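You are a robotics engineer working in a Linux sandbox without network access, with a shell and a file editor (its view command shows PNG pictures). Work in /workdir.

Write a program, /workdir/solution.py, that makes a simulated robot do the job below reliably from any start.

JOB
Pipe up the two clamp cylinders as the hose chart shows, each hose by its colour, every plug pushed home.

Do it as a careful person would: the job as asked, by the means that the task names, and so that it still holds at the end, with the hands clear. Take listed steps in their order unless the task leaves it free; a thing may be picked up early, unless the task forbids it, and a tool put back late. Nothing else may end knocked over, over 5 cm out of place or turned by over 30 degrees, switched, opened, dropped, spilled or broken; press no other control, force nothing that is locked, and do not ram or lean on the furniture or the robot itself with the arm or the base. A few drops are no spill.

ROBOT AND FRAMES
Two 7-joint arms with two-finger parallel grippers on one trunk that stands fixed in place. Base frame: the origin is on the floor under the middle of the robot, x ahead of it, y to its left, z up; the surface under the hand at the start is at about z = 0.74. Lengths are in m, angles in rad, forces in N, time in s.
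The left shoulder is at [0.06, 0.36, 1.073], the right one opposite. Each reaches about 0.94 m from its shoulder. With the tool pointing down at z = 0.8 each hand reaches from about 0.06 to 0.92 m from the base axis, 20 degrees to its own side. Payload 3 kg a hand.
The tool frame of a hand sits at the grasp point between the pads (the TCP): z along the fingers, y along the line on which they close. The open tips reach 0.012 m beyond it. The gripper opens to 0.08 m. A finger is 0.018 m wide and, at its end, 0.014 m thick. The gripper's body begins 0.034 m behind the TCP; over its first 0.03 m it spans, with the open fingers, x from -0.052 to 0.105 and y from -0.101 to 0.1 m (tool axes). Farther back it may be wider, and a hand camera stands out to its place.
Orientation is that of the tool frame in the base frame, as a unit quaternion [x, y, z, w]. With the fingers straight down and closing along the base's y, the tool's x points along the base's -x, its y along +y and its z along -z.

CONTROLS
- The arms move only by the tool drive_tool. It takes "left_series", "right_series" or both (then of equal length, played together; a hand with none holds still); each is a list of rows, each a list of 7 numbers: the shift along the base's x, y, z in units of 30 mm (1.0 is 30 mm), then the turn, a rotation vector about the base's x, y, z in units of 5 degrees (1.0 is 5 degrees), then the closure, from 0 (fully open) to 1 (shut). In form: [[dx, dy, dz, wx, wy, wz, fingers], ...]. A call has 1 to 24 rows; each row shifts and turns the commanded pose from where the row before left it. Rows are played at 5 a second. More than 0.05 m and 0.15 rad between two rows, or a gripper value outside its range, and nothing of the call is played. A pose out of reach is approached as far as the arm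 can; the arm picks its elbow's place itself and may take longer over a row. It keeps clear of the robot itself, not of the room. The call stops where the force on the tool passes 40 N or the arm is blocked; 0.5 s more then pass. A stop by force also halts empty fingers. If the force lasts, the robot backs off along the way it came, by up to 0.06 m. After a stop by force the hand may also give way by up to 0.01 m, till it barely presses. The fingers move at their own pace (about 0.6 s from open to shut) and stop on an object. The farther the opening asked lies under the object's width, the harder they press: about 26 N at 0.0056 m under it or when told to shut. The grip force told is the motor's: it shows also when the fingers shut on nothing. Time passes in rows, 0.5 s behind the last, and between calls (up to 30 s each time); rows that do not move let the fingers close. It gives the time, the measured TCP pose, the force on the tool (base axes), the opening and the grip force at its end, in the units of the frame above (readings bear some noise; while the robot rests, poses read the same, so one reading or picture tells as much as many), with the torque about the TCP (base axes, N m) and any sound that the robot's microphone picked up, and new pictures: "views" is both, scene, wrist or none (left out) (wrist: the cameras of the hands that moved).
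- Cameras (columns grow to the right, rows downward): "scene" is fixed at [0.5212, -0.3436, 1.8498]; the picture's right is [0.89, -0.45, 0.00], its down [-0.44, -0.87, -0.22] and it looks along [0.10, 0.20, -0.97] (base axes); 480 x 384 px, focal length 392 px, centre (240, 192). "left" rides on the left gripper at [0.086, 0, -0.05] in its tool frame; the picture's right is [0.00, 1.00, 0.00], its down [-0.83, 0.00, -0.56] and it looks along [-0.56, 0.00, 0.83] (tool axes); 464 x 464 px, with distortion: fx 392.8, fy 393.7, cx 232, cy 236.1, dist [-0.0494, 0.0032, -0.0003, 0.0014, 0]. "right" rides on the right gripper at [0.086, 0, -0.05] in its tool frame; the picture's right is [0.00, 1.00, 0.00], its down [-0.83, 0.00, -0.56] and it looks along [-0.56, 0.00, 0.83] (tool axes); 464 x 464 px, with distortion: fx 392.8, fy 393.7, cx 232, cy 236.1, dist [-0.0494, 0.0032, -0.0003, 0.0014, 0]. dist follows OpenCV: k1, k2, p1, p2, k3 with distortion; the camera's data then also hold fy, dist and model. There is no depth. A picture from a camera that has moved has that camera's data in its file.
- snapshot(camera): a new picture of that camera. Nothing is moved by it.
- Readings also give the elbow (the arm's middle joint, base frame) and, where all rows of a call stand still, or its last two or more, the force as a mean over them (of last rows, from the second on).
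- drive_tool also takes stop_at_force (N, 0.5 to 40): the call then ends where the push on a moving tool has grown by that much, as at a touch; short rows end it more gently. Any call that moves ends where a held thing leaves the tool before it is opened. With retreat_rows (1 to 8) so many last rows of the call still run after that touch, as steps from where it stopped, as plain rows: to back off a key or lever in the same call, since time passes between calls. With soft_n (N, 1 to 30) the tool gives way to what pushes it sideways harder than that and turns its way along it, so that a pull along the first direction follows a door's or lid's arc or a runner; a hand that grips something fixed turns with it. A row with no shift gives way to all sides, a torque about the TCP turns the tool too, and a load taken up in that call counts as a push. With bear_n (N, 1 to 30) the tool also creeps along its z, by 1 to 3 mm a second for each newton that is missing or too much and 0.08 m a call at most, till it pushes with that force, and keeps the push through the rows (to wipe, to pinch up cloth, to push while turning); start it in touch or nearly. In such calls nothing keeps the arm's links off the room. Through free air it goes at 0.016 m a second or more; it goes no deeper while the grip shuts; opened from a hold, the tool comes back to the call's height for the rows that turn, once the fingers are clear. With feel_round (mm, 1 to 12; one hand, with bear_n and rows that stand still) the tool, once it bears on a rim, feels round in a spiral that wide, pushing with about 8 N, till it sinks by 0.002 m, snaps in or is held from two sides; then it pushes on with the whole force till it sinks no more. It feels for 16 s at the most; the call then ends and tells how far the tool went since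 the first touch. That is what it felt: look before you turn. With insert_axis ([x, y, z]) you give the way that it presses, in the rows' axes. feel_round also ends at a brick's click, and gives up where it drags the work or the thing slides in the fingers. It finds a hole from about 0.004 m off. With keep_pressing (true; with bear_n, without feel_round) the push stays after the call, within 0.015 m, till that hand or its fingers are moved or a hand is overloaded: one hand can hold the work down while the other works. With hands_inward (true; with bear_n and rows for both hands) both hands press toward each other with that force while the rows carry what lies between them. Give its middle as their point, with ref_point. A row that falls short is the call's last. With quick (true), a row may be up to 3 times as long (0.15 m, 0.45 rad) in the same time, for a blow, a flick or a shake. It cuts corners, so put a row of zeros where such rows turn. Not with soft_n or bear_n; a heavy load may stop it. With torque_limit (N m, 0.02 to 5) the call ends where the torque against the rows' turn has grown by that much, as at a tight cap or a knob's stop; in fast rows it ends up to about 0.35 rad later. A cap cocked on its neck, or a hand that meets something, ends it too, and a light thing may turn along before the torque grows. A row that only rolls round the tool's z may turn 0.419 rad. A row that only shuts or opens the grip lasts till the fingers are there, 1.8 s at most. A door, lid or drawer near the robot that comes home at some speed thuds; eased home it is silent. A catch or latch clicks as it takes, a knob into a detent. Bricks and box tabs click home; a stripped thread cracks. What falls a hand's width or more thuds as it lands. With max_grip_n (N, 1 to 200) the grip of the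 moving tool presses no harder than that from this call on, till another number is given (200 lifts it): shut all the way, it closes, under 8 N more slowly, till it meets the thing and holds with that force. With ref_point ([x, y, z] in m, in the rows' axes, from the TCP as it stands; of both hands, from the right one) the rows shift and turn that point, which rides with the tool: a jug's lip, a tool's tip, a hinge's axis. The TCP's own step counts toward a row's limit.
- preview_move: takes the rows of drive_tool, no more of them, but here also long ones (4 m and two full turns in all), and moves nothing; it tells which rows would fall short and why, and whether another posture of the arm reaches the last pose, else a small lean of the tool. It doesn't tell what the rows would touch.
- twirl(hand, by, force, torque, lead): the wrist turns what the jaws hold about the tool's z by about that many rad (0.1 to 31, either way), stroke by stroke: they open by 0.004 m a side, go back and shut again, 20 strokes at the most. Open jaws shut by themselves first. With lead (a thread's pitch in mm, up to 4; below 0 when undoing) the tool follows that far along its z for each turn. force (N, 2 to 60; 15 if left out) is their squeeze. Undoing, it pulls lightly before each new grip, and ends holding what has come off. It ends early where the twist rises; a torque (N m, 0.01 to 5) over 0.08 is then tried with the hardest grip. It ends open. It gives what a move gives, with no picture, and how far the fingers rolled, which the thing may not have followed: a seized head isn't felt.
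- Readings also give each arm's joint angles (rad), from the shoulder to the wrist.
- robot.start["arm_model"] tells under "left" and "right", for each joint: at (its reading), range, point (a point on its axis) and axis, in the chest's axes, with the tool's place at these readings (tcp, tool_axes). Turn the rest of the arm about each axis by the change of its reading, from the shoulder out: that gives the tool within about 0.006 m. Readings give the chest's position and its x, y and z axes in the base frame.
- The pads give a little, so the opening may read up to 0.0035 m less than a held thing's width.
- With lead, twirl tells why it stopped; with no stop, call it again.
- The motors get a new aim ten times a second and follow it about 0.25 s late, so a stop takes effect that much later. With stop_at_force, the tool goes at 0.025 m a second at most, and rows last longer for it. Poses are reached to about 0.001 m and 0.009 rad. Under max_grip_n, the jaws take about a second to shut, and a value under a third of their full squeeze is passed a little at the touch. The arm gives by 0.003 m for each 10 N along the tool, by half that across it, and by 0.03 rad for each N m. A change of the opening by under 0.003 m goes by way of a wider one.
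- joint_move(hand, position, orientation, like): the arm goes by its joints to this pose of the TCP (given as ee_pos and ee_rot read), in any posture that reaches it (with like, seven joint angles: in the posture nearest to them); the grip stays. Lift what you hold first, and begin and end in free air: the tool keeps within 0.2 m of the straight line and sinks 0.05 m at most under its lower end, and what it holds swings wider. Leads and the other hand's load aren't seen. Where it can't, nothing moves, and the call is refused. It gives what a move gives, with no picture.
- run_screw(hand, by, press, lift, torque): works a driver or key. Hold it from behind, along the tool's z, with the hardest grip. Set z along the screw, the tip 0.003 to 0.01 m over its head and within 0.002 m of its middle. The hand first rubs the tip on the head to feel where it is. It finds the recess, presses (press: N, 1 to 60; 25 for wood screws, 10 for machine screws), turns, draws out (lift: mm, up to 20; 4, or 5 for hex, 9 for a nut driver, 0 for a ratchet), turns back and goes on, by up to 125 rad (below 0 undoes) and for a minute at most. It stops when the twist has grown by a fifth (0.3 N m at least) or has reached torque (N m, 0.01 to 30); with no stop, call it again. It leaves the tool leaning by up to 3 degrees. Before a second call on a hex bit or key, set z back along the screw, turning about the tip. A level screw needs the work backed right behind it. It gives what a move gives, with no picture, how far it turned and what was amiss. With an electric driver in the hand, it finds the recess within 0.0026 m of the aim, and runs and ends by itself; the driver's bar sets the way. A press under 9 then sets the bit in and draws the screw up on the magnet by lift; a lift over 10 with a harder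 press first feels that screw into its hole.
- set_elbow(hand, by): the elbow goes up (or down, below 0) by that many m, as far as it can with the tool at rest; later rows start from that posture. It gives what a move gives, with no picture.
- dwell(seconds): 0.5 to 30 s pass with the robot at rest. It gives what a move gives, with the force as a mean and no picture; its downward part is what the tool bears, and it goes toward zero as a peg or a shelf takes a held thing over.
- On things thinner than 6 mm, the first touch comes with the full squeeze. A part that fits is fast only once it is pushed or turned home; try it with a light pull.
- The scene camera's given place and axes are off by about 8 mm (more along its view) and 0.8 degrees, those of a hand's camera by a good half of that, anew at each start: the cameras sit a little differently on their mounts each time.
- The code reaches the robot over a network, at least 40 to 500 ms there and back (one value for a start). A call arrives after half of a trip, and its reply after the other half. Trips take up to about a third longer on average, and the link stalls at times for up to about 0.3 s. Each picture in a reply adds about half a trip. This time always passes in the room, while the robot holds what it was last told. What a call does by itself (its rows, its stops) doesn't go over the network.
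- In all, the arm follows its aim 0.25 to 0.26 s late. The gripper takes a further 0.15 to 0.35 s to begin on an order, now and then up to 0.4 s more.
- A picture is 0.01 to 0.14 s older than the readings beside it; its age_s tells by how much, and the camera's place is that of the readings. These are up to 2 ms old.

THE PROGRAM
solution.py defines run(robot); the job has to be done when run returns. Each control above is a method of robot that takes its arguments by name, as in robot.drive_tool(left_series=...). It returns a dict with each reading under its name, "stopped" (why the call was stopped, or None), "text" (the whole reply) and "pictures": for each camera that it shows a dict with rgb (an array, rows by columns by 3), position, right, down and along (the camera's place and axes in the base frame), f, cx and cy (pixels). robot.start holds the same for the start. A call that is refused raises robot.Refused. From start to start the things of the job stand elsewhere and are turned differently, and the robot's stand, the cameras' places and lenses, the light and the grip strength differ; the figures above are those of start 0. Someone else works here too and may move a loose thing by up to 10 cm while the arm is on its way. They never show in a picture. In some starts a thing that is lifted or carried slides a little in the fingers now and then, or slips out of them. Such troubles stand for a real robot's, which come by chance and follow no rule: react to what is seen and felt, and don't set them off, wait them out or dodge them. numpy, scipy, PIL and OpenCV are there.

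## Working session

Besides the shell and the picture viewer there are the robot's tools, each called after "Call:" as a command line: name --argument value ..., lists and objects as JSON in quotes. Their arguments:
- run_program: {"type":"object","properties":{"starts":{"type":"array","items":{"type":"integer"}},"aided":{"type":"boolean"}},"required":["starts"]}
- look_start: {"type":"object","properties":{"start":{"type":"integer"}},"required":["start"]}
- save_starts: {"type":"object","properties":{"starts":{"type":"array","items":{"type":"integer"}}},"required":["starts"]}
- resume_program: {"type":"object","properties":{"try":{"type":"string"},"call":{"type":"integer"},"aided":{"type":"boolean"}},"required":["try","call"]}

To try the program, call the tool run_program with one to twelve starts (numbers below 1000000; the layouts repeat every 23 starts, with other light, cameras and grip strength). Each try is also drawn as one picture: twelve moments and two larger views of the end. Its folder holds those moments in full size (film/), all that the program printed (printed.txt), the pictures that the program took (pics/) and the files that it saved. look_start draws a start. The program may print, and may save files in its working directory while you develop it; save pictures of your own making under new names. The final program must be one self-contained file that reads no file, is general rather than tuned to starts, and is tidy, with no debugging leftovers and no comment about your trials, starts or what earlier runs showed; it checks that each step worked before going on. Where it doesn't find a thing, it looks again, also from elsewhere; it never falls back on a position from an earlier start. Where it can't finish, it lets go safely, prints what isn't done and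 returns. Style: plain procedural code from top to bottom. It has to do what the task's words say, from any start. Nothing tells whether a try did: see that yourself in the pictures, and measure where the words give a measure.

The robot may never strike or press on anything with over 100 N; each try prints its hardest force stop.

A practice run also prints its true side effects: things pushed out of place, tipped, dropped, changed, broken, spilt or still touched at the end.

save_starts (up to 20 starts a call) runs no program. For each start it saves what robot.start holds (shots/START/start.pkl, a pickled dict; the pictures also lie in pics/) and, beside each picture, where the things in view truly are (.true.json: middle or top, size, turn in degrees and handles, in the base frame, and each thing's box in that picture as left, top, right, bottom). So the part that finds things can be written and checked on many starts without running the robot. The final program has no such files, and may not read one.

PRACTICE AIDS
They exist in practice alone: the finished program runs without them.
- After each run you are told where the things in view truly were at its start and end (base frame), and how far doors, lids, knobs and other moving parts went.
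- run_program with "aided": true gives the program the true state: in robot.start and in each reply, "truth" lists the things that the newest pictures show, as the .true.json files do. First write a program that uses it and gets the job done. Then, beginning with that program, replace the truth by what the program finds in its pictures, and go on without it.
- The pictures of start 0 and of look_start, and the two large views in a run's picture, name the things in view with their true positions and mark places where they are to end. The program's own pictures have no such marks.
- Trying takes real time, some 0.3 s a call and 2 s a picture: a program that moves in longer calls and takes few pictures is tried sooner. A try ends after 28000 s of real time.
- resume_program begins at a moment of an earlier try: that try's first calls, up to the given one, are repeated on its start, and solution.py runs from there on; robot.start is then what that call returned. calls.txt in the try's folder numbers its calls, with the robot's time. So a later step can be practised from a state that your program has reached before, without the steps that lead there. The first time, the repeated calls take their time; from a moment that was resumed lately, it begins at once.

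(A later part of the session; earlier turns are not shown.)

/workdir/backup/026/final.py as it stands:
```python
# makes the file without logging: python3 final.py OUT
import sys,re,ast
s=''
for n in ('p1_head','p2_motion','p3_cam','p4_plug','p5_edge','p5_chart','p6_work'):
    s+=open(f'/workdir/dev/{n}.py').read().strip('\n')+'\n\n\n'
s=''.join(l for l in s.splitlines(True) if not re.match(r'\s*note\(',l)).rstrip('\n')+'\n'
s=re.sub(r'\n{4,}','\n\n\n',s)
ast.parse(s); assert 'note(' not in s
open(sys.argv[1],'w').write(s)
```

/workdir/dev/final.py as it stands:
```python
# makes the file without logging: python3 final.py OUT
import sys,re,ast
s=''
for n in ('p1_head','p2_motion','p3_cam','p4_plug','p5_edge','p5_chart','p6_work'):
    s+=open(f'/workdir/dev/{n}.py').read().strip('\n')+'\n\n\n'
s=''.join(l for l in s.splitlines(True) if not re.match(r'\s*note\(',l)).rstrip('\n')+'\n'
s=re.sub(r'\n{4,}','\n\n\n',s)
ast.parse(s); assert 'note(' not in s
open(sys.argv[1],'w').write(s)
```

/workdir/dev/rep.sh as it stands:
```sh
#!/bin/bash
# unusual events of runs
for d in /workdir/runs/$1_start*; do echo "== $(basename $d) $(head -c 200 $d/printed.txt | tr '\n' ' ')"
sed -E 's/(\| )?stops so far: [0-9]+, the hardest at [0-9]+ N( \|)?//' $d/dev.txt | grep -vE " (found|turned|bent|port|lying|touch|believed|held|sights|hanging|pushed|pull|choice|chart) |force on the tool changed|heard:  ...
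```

```bash
cd /workdir/dev; ./rep.sh 036 130 6 | grep -v "unwind" | sed 's/All five hoses are fitted as the chart shows.*//' ; python3 final.py /workdir/solution.py; mkdir -p ../backup/037; cp p[1-6]*.py /workdir/solution.py ../backup/037/; python3 -m pyflakes /workdir/solution.py 2>&1 | head -3; grep -n "note(\|pickle\|open(" /workdir/solution.py; wc -l /workdir/solution.py; awk 'length>120' /workdir/solution.py | wc -l
```

```text
== 036_start18400 
   #5 t=8.5 drive_tool: left hand out of reach, approached as far as the arm can: row 6 (row 6: the arm is stretched; short by 0.0
#61 t=92.4 FAILED white
== 036_start18402 
   #199 t=345.6 drive_tool: left hand out of reach, approached as far as the arm can: row 5 (row 5: joint 2, 7 at its end (1 is at
   #200 t=346.9 drive_tool: left hand out of reach, approached as far as the arm can: row 3 (row 3: joint 7 at its end (1 is at th
== 036_start18406 
== 036_start18408 
== 036_start18409 
#121 t=187.3 NUDGE red [0.6624, -0.03, 0.7479] [-0.0199, -0.0017, 0.0] 18
   #177 t=325.8 drive_tool: the right tool went since the first touch: [0.0043, -0.0007, 0.0049]
#183 t=330.7 MISSED
#185 t=331.5 SLID
== 036_start18410 
== 036_start18411 
== 036_start18412 
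== 036_start18413 
   #5 t=9.2 drive_tool: left hand out of reach, approached as far as the arm can: row 6 (row 6: the arm is stretched; short by 0.0
#324 t=642.1 NUDGE yellow [0.6968, -0.4331, 0.7476] [-0.0498, -0.0043, 0.0] 18
== 036_start18415 
== 036_start18417 
== 036_start18418 
#59 t=116.3 NUDGE blue [0.667, 0.2469, 0.7476] [-0.0199, -0.0018, 0.0] 18
python3.13: No module named pyflakes
1158 /workdir/solution.py
0
```

Call:
run_program --starts '[20701,20703,20704,20705,20707,20709,20714,20716,20719,20720,20721,20722]'

```text
start 20701: the program ran to its end; ended at 677 s after 389 calls; force stops 0; side effects: none; picture: runs/037_start20701/film.png
truly, at the start (base frame, m): blue hose middle [0.65, 0.346, 0.744]; blue plug middle [0.656, 0.532, 0.747], turned -2.0 degrees; blue plug middle [0.633, 0.162, 0.747], turned 177.0 degrees; yellow hose middle [0.604, -0.138, 0.743]; yellow plug middle [0.578, 0.045, 0.747], turned 7.0 degrees; yellow plug middle [0.623, -0.322, 0.747], turned -173.0 degrees; green hose middle [0.638, 0.198, 0.743]; green plug middle [0.628, 0.382, 0.747], turned -5.0 degrees; green plug middle [0.644, 0.013, 0.747], turned -178.0 degrees; white hose middle [0.705, -0.204, 0.743]; white plug middle [0.68, -0.021, 0.747], turned 7.0 degrees; white plug middle [0.727, -0.388, 0.747], turned -173.0 degrees; red hose middle [0.697, 0.277, 0.743]; red plug middle [0.712, 0.461, 0.747], turned -6.0 degrees; red plug middle [0.674, 0.093, 0.747], turned 174.0 degrees
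truly, at the end (base frame, m): blue hose middle [0.656, 0.182, 0.762]; blue plug middle [0.752, 0.218, 0.785], turned -90.0 degrees; blue plug middle [0.752, 0.14, 0.785], turned -90.0 degrees; yellow hose middle [0.66, 0.182, 0.767]; yellow plug middle [0.752, 0.262, 0.785], turned -90.0 degrees; yellow plug middle [0.752, 0.105, 0.785], turned -90.0 degrees; green hose middle [0.66, 0.007, 0.76]; green plug middle [0.752, 0.07, 0.784], turned -90.0 degrees; green plug middle [0.752, -0.058, 0.785], turned -90.0 degrees; white hose middle [0.661, -0.036, 0.762]; white plug middle [0.752, 0.035, 0.785], turned -90.0 degrees; white plug middle [0.752, -0.102, 0.785], turned -90.0 degrees; red hose middle [0.668, -0.101, 0.768]; red plug middle [0.752, 0.0, 0.785], turned -89.0 degrees; red plug middle [0.752, -0.205, 0.785], turned -90.0 degrees
All five hoses are fitted as the chart shows.

start 20703: the program ran to its end; ended at 715 s after 385 calls; force stops 0; side effects: none; picture: runs/037_start20703/film.png
truly, at the start (base frame, m): blue hose middle [0.648, 0.202, 0.743]; blue plug middle [0.641, 0.388, 0.747], turned 1.0 degrees; blue plug middle [0.645, 0.017, 0.747], turned -179.0 degrees; yellow hose middle [0.689, -0.285, 0.743]; yellow plug middle [0.728, -0.105, 0.747], turned -8.0 degrees; yellow plug middle [0.631, -0.46, 0.747], turned 166.0 degrees; green hose middle [0.597, 0.197, 0.743]; green plug middle [0.595, 0.382, 0.747], turned -1.0 degrees; green plug middle [0.588, 0.012, 0.747], turned 179.0 degrees; white hose middle [0.692, -0.292, 0.744]; white plug middle [0.662, -0.111, 0.747], turned 7.0 degrees; white plug middle [0.691, -0.475, 0.747], turned 171.0 degrees; red hose middle [0.619, 0.091, 0.743]; red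 plug middle [0.634, 0.276, 0.747], turned -6.0 degrees; red plug middle [0.597, -0.092, 0.747], turned 174.0 degrees
truly, at the end (base frame, m): blue hose middle [0.657, 0.09, 0.762]; blue plug middle [0.752, 0.118, 0.785], turned -91.0 degrees; blue plug middle [0.752, 0.04, 0.785], turned -90.0 degrees; yellow hose middle [0.66, 0.081, 0.766]; yellow plug middle [0.752, 0.162, 0.785], turned -90.0 degrees; yellow plug middle [0.752, 0.005, 0.785], turned -91.0 degrees; green hose middle [0.66, -0.09, 0.761]; green plug middle [0.752, -0.03, 0.784], turned -91.0 degrees; green plug middle [0.752, -0.158, 0.786], turned -90.0 degrees; white hose middle [0.661, -0.135, 0.76]; white plug middle [0.752, -0.065, 0.785], turned -90.0 degrees; white plug middle [0.752, -0.202, 0.785], turned -90.0 degrees; red hose middle [0.668, -0.202, 0.77]; red plug middle [0.752, -0.1, 0.784], turned -73.0 degrees; red plug middle [0.752, -0.305, 0.785], turned -83.0 degrees
All five hoses are fitted as the chart shows.

start 20704: the program ran to its end; ended at 792 s after 392 calls; force stops 0; side effects: none; picture: runs/037_start20704/film.png
truly, at the start (base frame, m): blue hose middle [0.72, 0.375, 0.743]; blue plug middle [0.695, 0.559, 0.747], turned 6.0 degrees; blue plug middle [0.733, 0.19, 0.747], turned -174.0 degrees; yellow hose middle [0.683, -0.228, 0.743]; yellow plug middle [0.66, -0.045, 0.747], turned 6.0 degrees; yellow plug middle [0.698, -0.413, 0.747], turned -174.0 degrees; green hose middle [0.624, 0.357, 0.743]; green plug middle [0.621, 0.542, 0.747], turned -2.0 degrees; green plug middle [0.618, 0.172, 0.747], turned 180.0 degrees; white hose middle [0.627, -0.136, 0.743]; white plug middle [0.658, 0.047, 0.747], turned -10.0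 degrees; white plug middle [0.592, -0.317, 0.747], turned 170.0 degrees; red hose middle [0.68, 0.242, 0.743]; red plug middle [0.697, 0.424, 0.747], turned -19.0 degrees; red plug middle [0.699, 0.059, 0.747], turned -169.0 degrees
truly, at the end (base frame, m): blue hose middle [0.657, 0.182, 0.762]; blue plug middle [0.752, 0.218, 0.785], turned -90.0 degrees; blue plug middle [0.752, 0.14, 0.786], turned -90.0 degrees; yellow hose middle [0.66, 0.182, 0.768]; yellow plug middle [0.752, 0.262, 0.785], turned -90.0 degrees; yellow plug middle [0.752, 0.105, 0.785], turned -90.0 degrees; green hose middle [0.66, 0.007, 0.761]; green plug middle [0.752, 0.07, 0.785], turned -90.0 degrees; green plug middle [0.752, -0.058, 0.785], turned -90.0 degrees; white hose middle [0.661, -0.036, 0.762]; white plug middle [0.752, 0.035, 0.785], turned -90.0 degrees; white plug middle [0.752, -0.102, 0.785], turned -90.0 degrees; red hose middle [0.668, -0.101, 0.769]; red plug middle [0.752, 0.0, 0.785], turned -89.0 degrees; red plug middle [0.752, -0.205, 0.786], turned -90.0 degrees
All five hoses are fitted as the chart shows.

start 20705: the program ran to its end; ended at 673 s after 383 calls; force stops 0; side effects: none; picture: runs/037_start20705/film.png
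truly, at the start (base frame, m): blue hose middle [0.67, 0.261, 0.743]; blue plug middle [0.657, 0.446, 0.747], turned 2.0 degrees; blue plug middle [0.671, 0.075, 0.747], turned -178.0 degrees; yellow hose middle [0.633, -0.25, 0.743]; yellow plug middle [0.64, -0.065, 0.747], turned -3.0 degrees; yellow plug middle [0.618, -0.435, 0.747], turned 177.0 degrees; green hose middle [0.598, 0.184, 0.743]; green plug middle [0.583, 0.369, 0.747], turned 3.0 degrees; green plug middle [0.603, -0.001, 0.747], turned -177.0 degrees; white hose middle [0.733, -0.254, 0.743]; white plug middle [0.683, -0.075, 0.747], turned 17.0 degrees; white plug middle [0.793, -0.428, 0.747], turned -153.0 degrees; red hose middle [0.632, 0.245, 0.743]; red plug middle [0.625, 0.43, 0.747], turned 1.0 degrees; red plug middle [0.632, 0.06, 0.747], turned -179.0 degrees
truly, at the end (base frame, m): blue hose middle [0.657, 0.133, 0.763]; blue plug middle [0.752, 0.168, 0.785], turned -90.0 degrees; blue plug middle [0.752, 0.09, 0.786], turned -90.0 degrees; yellow hose middle [0.66, 0.133, 0.767]; yellow plug middle [0.752, 0.212, 0.785], turned -90.0 degrees; yellow plug middle [0.752, 0.055, 0.785], turned -90.0 degrees; green hose middle [0.66, -0.044, 0.761]; green plug middle [0.752, 0.02, 0.785], turned -89.0 degrees; green plug middle [0.752, -0.108, 0.785], turned -90.0 degrees; white hose middle [0.661, -0.087, 0.762]; white plug middle [0.752, -0.015, 0.785], turned -90.0 degrees; white plug middle [0.752, -0.152, 0.785], turned -91.0 degrees; red hose middle [0.669, -0.153, 0.769]; red plug middle [0.752, -0.05, 0.785], turned 84.0 degrees; red plug middle [0.752, -0.255, 0.785], turned 81.0 degrees
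All five hoses are fitted as the chart shows.

start 20707: the program ran to its end; ended at 660 s after 387 calls; force stops 0; side effects: none; picture: runs/037_start20707/film.png
truly, at the start (base frame, m): blue hose middle [0.664, 0.211, 0.743]; blue plug middle [0.669, 0.396, 0.747], turned -3.0 degrees; blue plug middle [0.649, 0.026, 0.747], turned 177.0 degrees; yellow hose middle [0.606, -0.28, 0.743]; yellow plug middle [0.619, -0.095, 0.747], turned -5.0 degrees; yellow plug middle [0.584, -0.464, 0.747], turned 175.0 degrees; green hose middle [0.603, 0.175, 0.743]; green plug middle [0.591, 0.36, 0.747], turned 2.0 degrees; green plug middle [0.605, -0.01, 0.747], turned -178.0 degrees; white hose middle [0.71, -0.271, 0.743]; white plug middle [0.691, -0.087, 0.747], turned 5.0 degrees; white plug middle [0.725, -0.456, 0.747], turned -175.0 degrees; red hose middle [0.713, 0.195, 0.743]; red plug middle [0.702, 0.38, 0.747], turned 2.0 degrees; red plug middle [0.716, 0.01, 0.747], turned -178.0 degrees
truly, at the end (base frame, m): blue hose middle [0.657, 0.084, 0.762]; blue plug middle [0.752, 0.118, 0.785], turned -90.0 degrees; blue plug middle [0.752, 0.04, 0.785], turned -90.0 degrees; yellow hose middle [0.66, 0.083, 0.766]; yellow plug middle [0.752, 0.162, 0.785], turned -90.0 degrees; yellow plug middle [0.752, 0.005, 0.785], turned -90.0 degrees; green hose middle [0.662, -0.104, 0.759]; green plug middle [0.752, -0.03, 0.784], turned -89.0 degrees; green plug middle [0.752, -0.158, 0.785], turned -90.0 degrees; white hose middle [0.661, -0.138, 0.761]; white plug middle [0.752, -0.065, 0.785], turned -90.0 degrees; white plug middle [0.752, -0.202, 0.785], turned -90.0 degrees; red hose middle [0.668, -0.2, 0.768]; red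 plug middle [0.752, -0.1, 0.785], turned -90.0 degrees; red plug middle [0.752, -0.305, 0.785], turned -90.0 degrees
All five hoses are fitted as the chart shows.

start 20709: the program ran to its end; ended at 761 s after 418 calls; force stops 0; side effects: none; picture: runs/037_start20709/film.png
truly, at the start (base frame, m): blue hose middle [0.706, 0.226, 0.745]; blue plug middle [0.787, 0.384, 0.747], turned -22.0 degrees; blue plug middle [0.562, 0.132, 0.748], turned 102.0 degrees; yellow hose middle [0.719, -0.263, 0.743]; yellow plug middle [0.716, -0.078, 0.747], turned 0.0 degrees; yellow plug middle [0.713, -0.448, 0.747], turned 180.0 degrees; green hose middle [0.649, 0.276, 0.743]; green plug middle [0.703, 0.453, 0.747], turned -19.0 degrees; green plug middle [0.585, 0.102, 0.747], turned 162.0 degrees; white hose middle [0.656, -0.193, 0.743]; white plug middle [0.605, -0.015, 0.747], turned 15.0 degrees; white plug middle [0.703, -0.372, 0.747], turned -165.0 degrees; red hose middle [0.7, 0.136, 0.746]; red plug middle [0.827, 0.245, 0.757], turned -76.0 degrees; red plug middle [0.664, -0.034, 0.747], turned -176.0 degrees
truly, at the end (base frame, m): blue hose middle [0.658, 0.076, 0.761]; blue plug middle [0.752, 0.118, 0.785], turned -90.0 degrees; blue plug middle [0.752, 0.04, 0.785], turned -90.0 degrees; yellow hose middle [0.661, 0.083, 0.765]; yellow plug middle [0.752, 0.162, 0.785], turned -89.0 degrees; yellow plug middle [0.752, 0.005, 0.785], turned -90.0 degrees; green hose middle [0.66, -0.095, 0.763]; green plug middle [0.752, -0.03, 0.785], turned -90.0 degrees; green plug middle [0.752, -0.158, 0.785], turned -90.0 degrees; white hose middle [0.661, -0.137, 0.761]; white plug middle [0.752, -0.065, 0.785], turned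 -90.0 degrees; white plug middle [0.752, -0.202, 0.785], turned -90.0 degrees; red hose middle [0.668, -0.203, 0.767]; red plug middle [0.751, -0.1, 0.786], turned -91.0 degrees; red plug middle [0.752, -0.305, 0.785], turned -90.0 degrees
All five hoses are fitted as the chart shows.

start 20714: the program ran to its end; ended at 816 s after 380 calls; force stops 0; side effects: none; picture: runs/037_start20714/film.png
truly, at the start (base frame, m): blue hose middle [0.67, 0.223, 0.743]; blue plug middle [0.662, 0.408, 0.747], turned 1.0 degrees; blue plug middle [0.667, 0.038, 0.747], turned -179.0 degrees; yellow hose middle [0.591, -0.251, 0.743]; yellow plug middle [0.595, -0.066, 0.747], turned -2.0 degrees; yellow plug middle [0.579, -0.436, 0.747], turned 177.0 degrees; green hose middle [0.607, 0.186, 0.743]; green plug middle [0.581, 0.369, 0.747], turned 6.0 degrees; green plug middle [0.623, 0.001, 0.747], turned -174.0 degrees; white hose middle [0.727, -0.318, 0.743]; white plug middle [0.668, -0.143, 0.747], turned 18.0 degrees; white plug middle [0.783, -0.495, 0.747], turned -162.0 degrees; red hose middle [0.71, 0.233, 0.743]; red plug middle [0.707, 0.418, 0.747], turned 0.0 degrees; red plug middle [0.705, 0.048, 0.747], turned 180.0 degrees
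truly, at the end (base frame, m): blue hose middle [0.656, 0.082, 0.762]; blue plug middle [0.752, 0.118, 0.784], turned -91.0 degrees; blue plug middle [0.752, 0.04, 0.786], turned -91.0 degrees; yellow hose middle [0.66, 0.082, 0.769]; yellow plug middle [0.752, 0.162, 0.785], turned -90.0 degrees; yellow plug middle [0.752, 0.005, 0.786], turned -89.0 degrees; green hose middle [0.66, -0.095, 0.76]; green plug middle [0.752, -0.03, 0.785], turned -90.0 degrees; green plug middle [0.752, -0.158, 0.785], turned -90.0 degrees; white hose middle [0.66, -0.136, 0.761]; white plug middle [0.752, -0.065, 0.784], turned -90.0 degrees; white plug middle [0.752, -0.202, 0.785], turned -90.0 degrees; red hose middle [0.668, -0.201, 0.765]; red plug middle [0.752, -0.1, 0.785], turned -90.0 degrees; red plug middle [0.752, -0.305, 0.784], turned -90.0 degrees
All five hoses are fitted as the chart shows.

start 20716: the program ran to its end; ended at 678 s after 392 calls; force stops 1, the hardest at 40 N; side effects: none; picture: runs/037_start20716/film.png
truly, at the start (base frame, m): blue hose middle [0.712, 0.24, 0.744]; blue plug middle [0.755, 0.42, 0.747], turned -15.0 degrees; blue plug middle [0.655, 0.064, 0.747], turned 165.0 degrees; yellow hose middle [0.618, -0.201, 0.743]; yellow plug middle [0.648, -0.018, 0.747], turned -11.0 degrees; yellow plug middle [0.58, -0.382, 0.747], turned 169.0 degrees; green hose middle [0.603, 0.166, 0.743]; green plug middle [0.588, 0.35, 0.747], turned 3.0 degrees; green plug middle [0.607, -0.02, 0.747], turned -177.0 degrees; white hose middle [0.735, -0.309, 0.743]; white plug middle [0.694, -0.128, 0.747], turned 12.0 degrees; white plug middle [0.771, -0.491, 0.747], turned -168.0 degrees; red hose middle [0.703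, 0.241, 0.743]; red plug middle [0.694, 0.426, 0.747], turned 1.0 degrees; red plug middle [0.704, 0.056, 0.747], turned 179.0 degrees
truly, at the end (base frame, m): blue hose middle [0.657, 0.088, 0.763]; blue plug middle [0.752, 0.118, 0.785], turned -90.0 degrees; blue plug middle [0.752, 0.04, 0.785], turned -90.0 degrees; yellow hose middle [0.661, 0.083, 0.766]; yellow plug middle [0.752, 0.162, 0.785], turned -90.0 degrees; yellow plug middle [0.752, 0.005, 0.785], turned -90.0 degrees; green hose middle [0.66, -0.095, 0.761]; green plug middle [0.752, -0.03, 0.785], turned -89.0 degrees; green plug middle [0.752, -0.158, 0.785], turned -90.0 degrees; white hose middle [0.661, -0.138, 0.762]; white plug middle [0.752, -0.065, 0.785], turned -90.0 degrees; white plug middle [0.752, -0.202, 0.784], turned -91.0 degrees; red hose middle [0.668, -0.202, 0.767]; red plug middle [0.752, -0.1, 0.785], turned -89.0 degrees; red plug middle [0.752, -0.305, 0.785], turned -90.0 degrees
All five hoses are fitted as the chart shows.

start 20719: the program ran to its end; ended at 779 s after 398 calls; force stops 0; side effects: none; picture: runs/037_start20719/film.png
truly, at the start (base frame, m): blue hose middle [0.646, 0.2, 0.743]; blue plug middle [0.637, 0.385, 0.747], turned 1.0 degrees; blue plug middle [0.644, 0.015, 0.747], turned -179.0 degrees; yellow hose middle [0.686, -0.343, 0.743]; yellow plug middle [0.728, -0.163, 0.747], turned -14.0 degrees; yellow plug middle [0.636, -0.522, 0.747], turned 166.0 degrees; green hose middle [0.601, 0.128, 0.743]; green plug middle [0.579, 0.312, 0.747], turned 5.0 degrees; green plug middle [0.611, -0.057, 0.747], turned -175.0 degrees; white hose middle [0.646, -0.271, 0.743]; white plug middle [0.693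, -0.092, 0.747], turned -15.0 degrees; white plug middle [0.595, -0.449, 0.747], turned 165.0 degrees; red hose middle [0.734, 0.23, 0.743]; red plug middle [0.766, 0.413, 0.747], turned -11.0 degrees; red plug middle [0.695, 0.049, 0.747], turned 169.0 degrees
truly, at the end (base frame, m): blue hose middle [0.656, 0.081, 0.764]; blue plug middle [0.752, 0.118, 0.785], turned -90.0 degrees; blue plug middle [0.752, 0.04, 0.785], turned -90.0 degrees; yellow hose middle [0.662, 0.085, 0.761]; yellow plug middle [0.752, 0.162, 0.785], turned -89.0 degrees; yellow plug middle [0.752, 0.005, 0.785], turned -90.0 degrees; green hose middle [0.66, -0.092, 0.76]; green plug middle [0.752, -0.03, 0.785], turned -91.0 degrees; green plug middle [0.752, -0.158, 0.785], turned -90.0 degrees; white hose middle [0.66, -0.137, 0.762]; white plug middle [0.752, -0.065, 0.785], turned -90.0 degrees; white plug middle [0.751, -0.203, 0.785], turned -88.0 degrees; red hose middle [0.668, -0.201, 0.766]; red plug middle [0.752, -0.1, 0.784], turned -90.0 degrees; red plug middle [0.752, -0.305, 0.785], turned -90.0 degrees
All five hoses are fitted as the chart shows.

start 20720: the program ran to its end; ended at 726 s after 423 calls; force stops 0; side effects: none; picture: runs/037_start20720/film.png
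truly, at the start (base frame, m): blue hose middle [0.653, 0.253, 0.743]; blue plug middle [0.644, 0.438, 0.747], turned 1.0 degrees; blue plug middle [0.652, 0.068, 0.747], turned -179.0 degrees; yellow hose middle [0.75, -0.274, 0.743]; yellow plug middle [0.723, -0.09, 0.747], turned 7.0 degrees; yellow plug middle [0.771, -0.458, 0.747], turned -172.0 degrees; green hose middle [0.588, 0.297, 0.743]; green plug middle [0.585, 0.482, 0.747], turned -1.0 degrees; green plug middle [0.58, 0.112, 0.747], turned 179.0 degrees; white hose middle [0.711, -0.186, 0.743]; white plug middle [0.702, -0.001, 0.747], turned 2.0 degrees; white plug middle [0.716, -0.372, 0.747], turned -178.0 degrees; red hose middle [0.687, 0.161, 0.743]; red plug middle [0.72, 0.343, 0.747], turned -12.0 degrees; red plug middle [0.646, -0.02, 0.747], turned 168.0 degrees
truly, at the end (base frame, m): blue hose middle [0.657, 0.132, 0.763]; blue plug middle [0.752, 0.168, 0.785], turned -90.0 degrees; blue plug middle [0.752, 0.09, 0.786], turned -90.0 degrees; yellow hose middle [0.66, 0.132, 0.767]; yellow plug middle [0.752, 0.212, 0.785], turned -90.0 degrees; yellow plug middle [0.752, 0.055, 0.784], turned -90.0 degrees; green hose middle [0.66, -0.045, 0.761]; green plug middle [0.752, 0.02, 0.784], turned -91.0 degrees; green plug middle [0.752, -0.108, 0.785], turned -90.0 degrees; white hose middle [0.66, -0.084, 0.764]; white plug middle [0.752, -0.015, 0.785], turned -90.0 degrees; white plug middle [0.752, -0.152, 0.786], turned -91.0 degrees; red hose middle [0.671, -0.152, 0.76]; red plug middle [0.752, -0.05, 0.785], turned -90.0 degrees; red plug middle [0.752, -0.255, 0.784], turned -91.0 degrees
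All five hoses are fitted as the chart shows.

start 20721: the program ran to its end; ended at 702 s after 390 calls; force stops 0; side effects: none; picture: runs/037_start20721/film.png
truly, at the start (base frame, m): blue hose middle [0.669, 0.223, 0.744]; blue plug middle [0.661, 0.408, 0.747], turned 1.0 degrees; blue plug middle [0.669, 0.037, 0.747], turned -177.0 degrees; yellow hose middle [0.619, -0.239, 0.743]; yellow plug middle [0.586, -0.057, 0.747], turned 9.0 degrees; yellow plug middle [0.644, -0.423, 0.747], turned -171.0 degrees; green hose middle [0.61, 0.236, 0.743]; green plug middle [0.599, 0.421, 0.747], turned 2.0 degrees; green plug middle [0.611, 0.051, 0.747], turned -178.0 degrees; white hose middle [0.701, -0.283, 0.743]; white plug middle [0.705, -0.098, 0.747], turned -2.0 degrees; white plug middle [0.693, -0.468, 0.747], turned 178.0 degrees; red hose middle [0.681, 0.163, 0.743]; red plug middle [0.723, 0.343, 0.747], turned -14.0 degrees; red plug middle [0.632, -0.016, 0.747], turned 165.0 degrees
truly, at the end (base frame, m): blue hose middle [0.657, 0.085, 0.762]; blue plug middle [0.752, 0.118, 0.785], turned -90.0 degrees; blue plug middle [0.752, 0.04, 0.785], turned -91.0 degrees; yellow hose middle [0.66, 0.083, 0.767]; yellow plug middle [0.752, 0.162, 0.785], turned -90.0 degrees; yellow plug middle [0.752, 0.005, 0.785], turned -90.0 degrees; green hose middle [0.66, -0.094, 0.761]; green plug middle [0.752, -0.03, 0.785], turned -90.0 degrees; green plug middle [0.752, -0.158, 0.786], turned -90.0 degrees; white hose middle [0.66, -0.134, 0.761]; white plug middle [0.752, -0.065, 0.785], turned -90.0 degrees; white plug middle [0.752, -0.202, 0.784], turned -91.0 degrees; red hose middle [0.668, -0.202, 0.767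]; red plug middle [0.752, -0.1, 0.785], turned -90.0 degrees; red plug middle [0.752, -0.305, 0.785], turned -90.0 degrees
All five hoses are fitted as the chart shows.

start 20722: the program ran to its end; ended at 695 s after 390 calls; force stops 0; side effects: none; picture: runs/037_start20722/film.png
truly, at the start (base frame, m): blue hose middle [0.666, 0.179, 0.743]; blue plug middle [0.653, 0.364, 0.747], turned 2.0 degrees; blue plug middle [0.667, -0.006, 0.747], turned -178.0 degrees; yellow hose middle [0.65, -0.312, 0.743]; yellow plug middle [0.644, -0.127, 0.747], turned 1.0 degrees; yellow plug middle [0.649, -0.497, 0.747], turned -179.0 degrees; green hose middle [0.615, 0.17, 0.743]; green plug middle [0.59, 0.353, 0.747], turned 6.0 degrees; green plug middle [0.63, -0.015, 0.747], turned -174.0 degrees; white hose middle [0.732, -0.274, 0.743]; white plug middle [0.707, -0.09, 0.747], turned 7.0 degrees; white plug middle [0.753, -0.458, 0.747], turned -173.0 degrees; red hose middle [0.741, 0.21, 0.743]; red plug middle [0.741, 0.395, 0.747], turned -1.0 degrees; red plug middle [0.733, 0.025, 0.747], turned 179.0 degrees
truly, at the end (base frame, m): blue hose middle [0.656, 0.082, 0.762]; blue plug middle [0.752, 0.118, 0.784], turned -90.0 degrees; blue plug middle [0.752, 0.04, 0.785], turned -90.0 degrees; yellow hose middle [0.659, 0.083, 0.767]; yellow plug middle [0.752, 0.162, 0.785], turned -91.0 degrees; yellow plug middle [0.752, 0.005, 0.784], turned -88.0 degrees; green hose middle [0.66, -0.092, 0.759]; green plug middle [0.752, -0.03, 0.784], turned -91.0 degrees; green plug middle [0.751, -0.158, 0.784], turned -90.0 degrees; white hose middle [0.661, -0.137, 0.762]; white plug middle [0.752, -0.065, 0.785], turned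 -90.0 degrees; white plug middle [0.752, -0.202, 0.785], turned -91.0 degrees; red hose middle [0.668, -0.201, 0.766]; red plug middle [0.752, -0.1, 0.784], turned -89.0 degrees; red plug middle [0.752, -0.305, 0.785], turned -91.0 degrees
All five hoses are fitted as the chart shows.
```

```bash
cd /workdir/runs; python3 - <<'E'
for run in ('037_start20716',):
    L=[l.split() for l in open(f'{run}/calls.txt')]
    t=[0]+[float(l[1]) for l in L]
    print(run,' '.join(('%s:%.1f'%(l[0],t[i+1]-t[i])) if l[3]=='drive_tool' else {'snapshot':'s','preview_move':'P'}.get(l[3],'J') for i,l in enumerate(L)))
E
cat 037_start20716/printed.txt
```

```text
037_start20716 1:1.6 s s 4:3.4 5:1.7 s 7:2.3 s 9:2.4 s 11:2.3 s 13:2.7 s 15:2.1 s 17:1.7 s 19:1.3 s 21:4.2 22:1.0 23:3.0 s 25:3.1 s 27:2.3 s 29:2.3 s 31:2.5 s 33:2.2 s 35:1.7 s 37:2.1 s 39:4.6 40:4.0 s 42:4.0 43:3.3 s s 46:2.8 s s 49:2.9 s s 52:4.2 P 54:4.0 s 56:1.3 s 58:1.9 59:0.8 60:0.8 61:1.1 62:2.0 63:1.2 64:1.2 65:4.4 66:4.8 67:5.0 68:5.1 69:1.2 s s s s 74:2.0 s 76:2.5 s 78:3.5 79:0.8 80:0.8 81:1.6 82:4.0 P 84:4.7 s 86:1.9 87:0.7 88:0.9 89:4.3 90:0.8 91:0.8 92:0.8 93:1.1 94:1.0 95:3.4 96:1.5 P 98:3.6 s 100:1.9 101:0.8 102:0.8 103:3.6 104:0.7 105:0.9 106:0.7 107:1.6 108:1.0 109:4.8 110:1.4 111:3.2 s s 114:2.1 s s 117:2.3 s s 120:3.6 P 122:4.1 s 124:1.3 s 126:1.7 127:0.8 128:0.8 129:1.2 130:1.5 131:1.2 132:1.2 133:9.4 134:4.2 135:4.8 136:5.0 137:5.0 138:1.2 s s s s 143:1.9 s 145:1.6 s 147:3.5 148:0.8 149:1.6 150:3.2 P 152:4.3 s 154:2.0 155:0.8 156:0.8 157:3.8 158:0.8 159:0.8 160:0.8 161:1.2 162:1.7 163:4.0 164:2.1 P 166:3.6 s 168:2.1 169:0.8 170:0.8 171:3.8 172:0.8 173:0.8 174:0.8 175:1.2 176:1.0 177:4.0 178:1.6 179:4.0 s s 182:2.9 s s 185:2.8 s s 188:4.3 P 190:3.8 s 192:1.2 s 194:1.9 195:0.8 196:0.8 197:1.2 198:1.6 199:1.1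 200:1.2 201:7.1 202:4.2 203:4.7 204:5.1 205:5.0 206:1.9 s s s s 211:2.0 s 213:1.8 s 215:3.3 216:0.8 217:0.8 218:1.4 219:3.2 P 221:4.0 s 223:1.8 224:0.8 225:0.8 226:4.5 227:0.8 228:0.8 229:0.8 230:1.2 231:1.0 232:3.8 233:1.9 P 235:3.4 s 237:2.0 238:0.8 239:0.8 240:7.7 241:0.8 242:0.8 243:0.8 244:1.2 245:1.1 246:4.2 247:1.4 248:3.3 s s 251:2.0 s s 254:2.9 s s 257:4.2 P 259:4.6 s 261:1.2 s 263:1.7 264:0.9 265:0.8 266:1.2 267:1.6 268:1.2 269:1.2 270:11.7 271:4.2 272:4.8 273:5.0 274:5.7 275:1.2 s s s s 280:1.9 s 282:1.6 s 284:3.7 285:0.8 286:0.8 287:1.6 288:3.3 P 290:4.8 s 292:2.1 293:4.3 294:0.8 295:0.8 296:0.7 297:1.3 298:1.1 299:3.2 300:1.6 P 302:3.5 s 304:2.0 305:0.8 306:3.8 307:0.8 308:0.8 309:0.8 310:1.1 311:1.0 312:4.8 313:2.2 314:3.3 s s 317:2.1 s s 320:2.8 s s 323:4.2 P 325:5.0 s 327:1.0 s 329:1.8 330:0.8 331:0.8 332:1.2 333:1.9 334:1.4 335:2.0 336:7.9 337:4.2 338:4.8 339:5.0 340:5.3 341:1.2 s s s s 346:1.8 s 348:1.7 s 350:3.1 351:0.9 352:0.8 353:1.6 354:4.0 P 356:4.0 s 358:2.6 359:0.8 360:0.8 361:13.3 362:0.8 363:0.8 364:0.8 365:1.2 366:1.0 367:2.6 368:1.6 P 370:3.5 s 372:2.0 373:0.8 374:1.5 375:3.8 376:0.8 377:0.8 378:0.8 379:1.2 380:1.1 381:5.2 382:2.3 383:3.2 s s 386:2.0 s s 389:2.1 s s 392:3.5
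All five hoses are fitted as the chart shows.
```

View /workdir/runs/037_start20716/film.png

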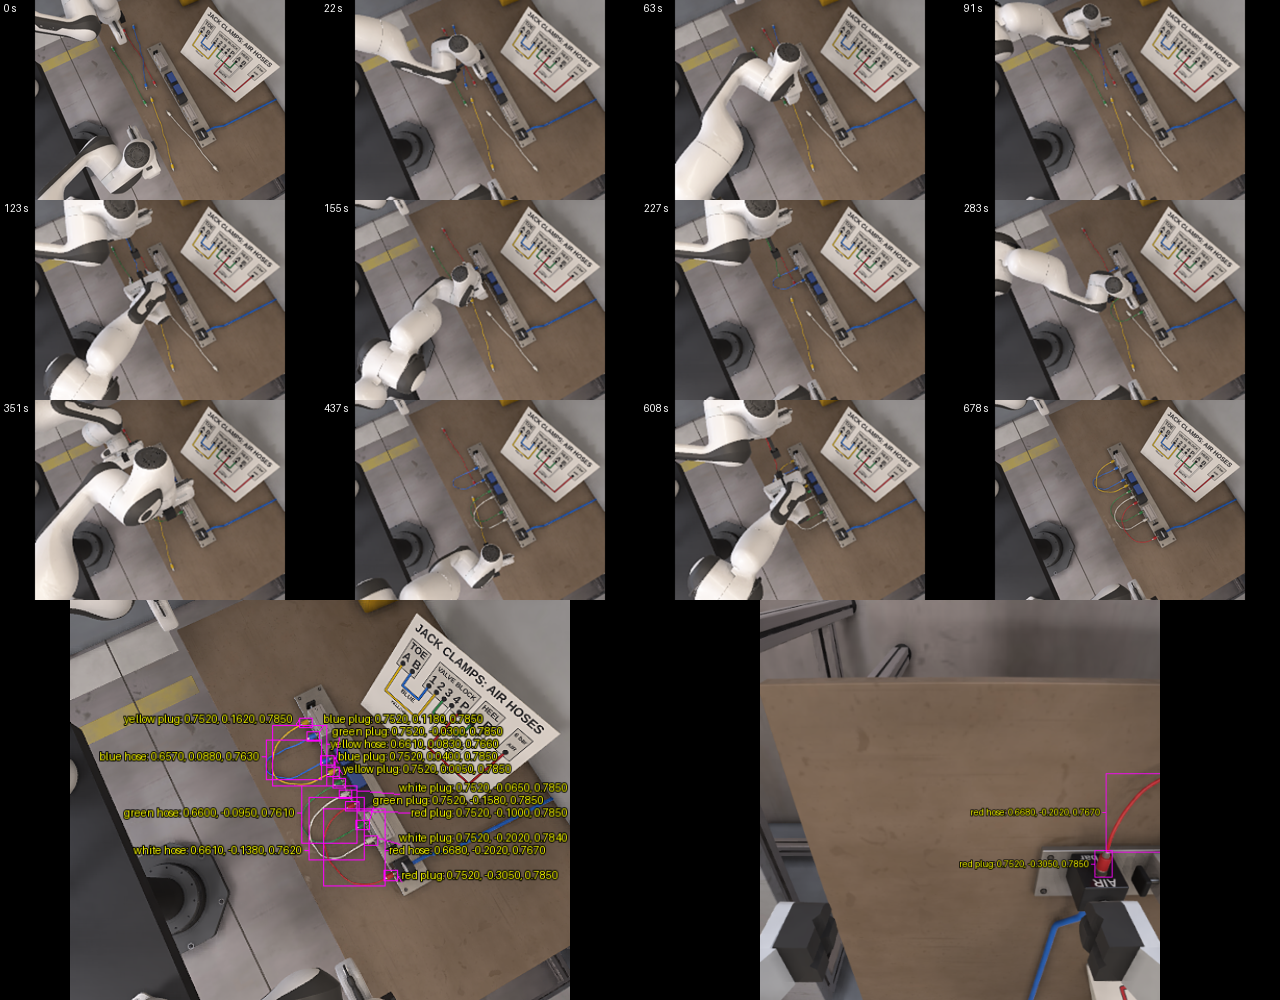

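```bash
cd /workdir; cmp solution.py runs/037_start20716/solution.py && echo same; grep -nE "truth|open\(|pickle|debug|TODO|trial|start [0-9]|layout" solution.py; grep -n "print(" solution.py; sed -n '/^def park/,/^# ---/p' solution.py | head -22; cat runs/037_start*/printed.txt | sort | uniq -c
```

```text
same
89:        print(f"The robot refused {control}: {refusal}")
1147:        print("Not done: the ports were not found, so no hose is fitted.")
1151:        print("Not done: the hose chart could not be read, so no hose is fitted.")
1156:        print(f"Not done: the {colour} hose is not home in {' and '.join(empty)}.")
1158:        print("All five hoses are fitted as the chart shows.")
def park(cell, *hands):
    """Take the hands up and out to their own sides, unwind an arm that got twisted, and open them."""
    rest = {hand: [0.55, 0.48 * SIDE[hand], 1.02] for hand in hands}
    for _ in range(3):
        above = {hand: np.maximum(cell["aim"][hand][0], [-np.inf, -np.inf, 0.95]) for hand in hands}
        move(cell, {hand: [(above[hand], cell["angles"][hand]), (rest[hand], (0, 0, 0))] for hand in hands})
        if not cell["reply"]["stopped"]:
            break
    for hand in hands:
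        posture = cell["posture"][hand]
        if np.abs(np.subtract(cell["reply"][hand + "_joint angles"], posture)).max() > 0.9:
            order(cell, "joint_move", hand=hand, position=rest[hand], like=list(posture),
                  orientation=attitude((0, 0, 0)).as_quat().tolist())
            take_bearings(cell, hand)
        if cell["grip"][hand] > 0:
            set_grip(cell, hand, 0.08)


# ---------------------------------------------------------------- cameras
     12 All five hoses are fitted as the chart shows.
```

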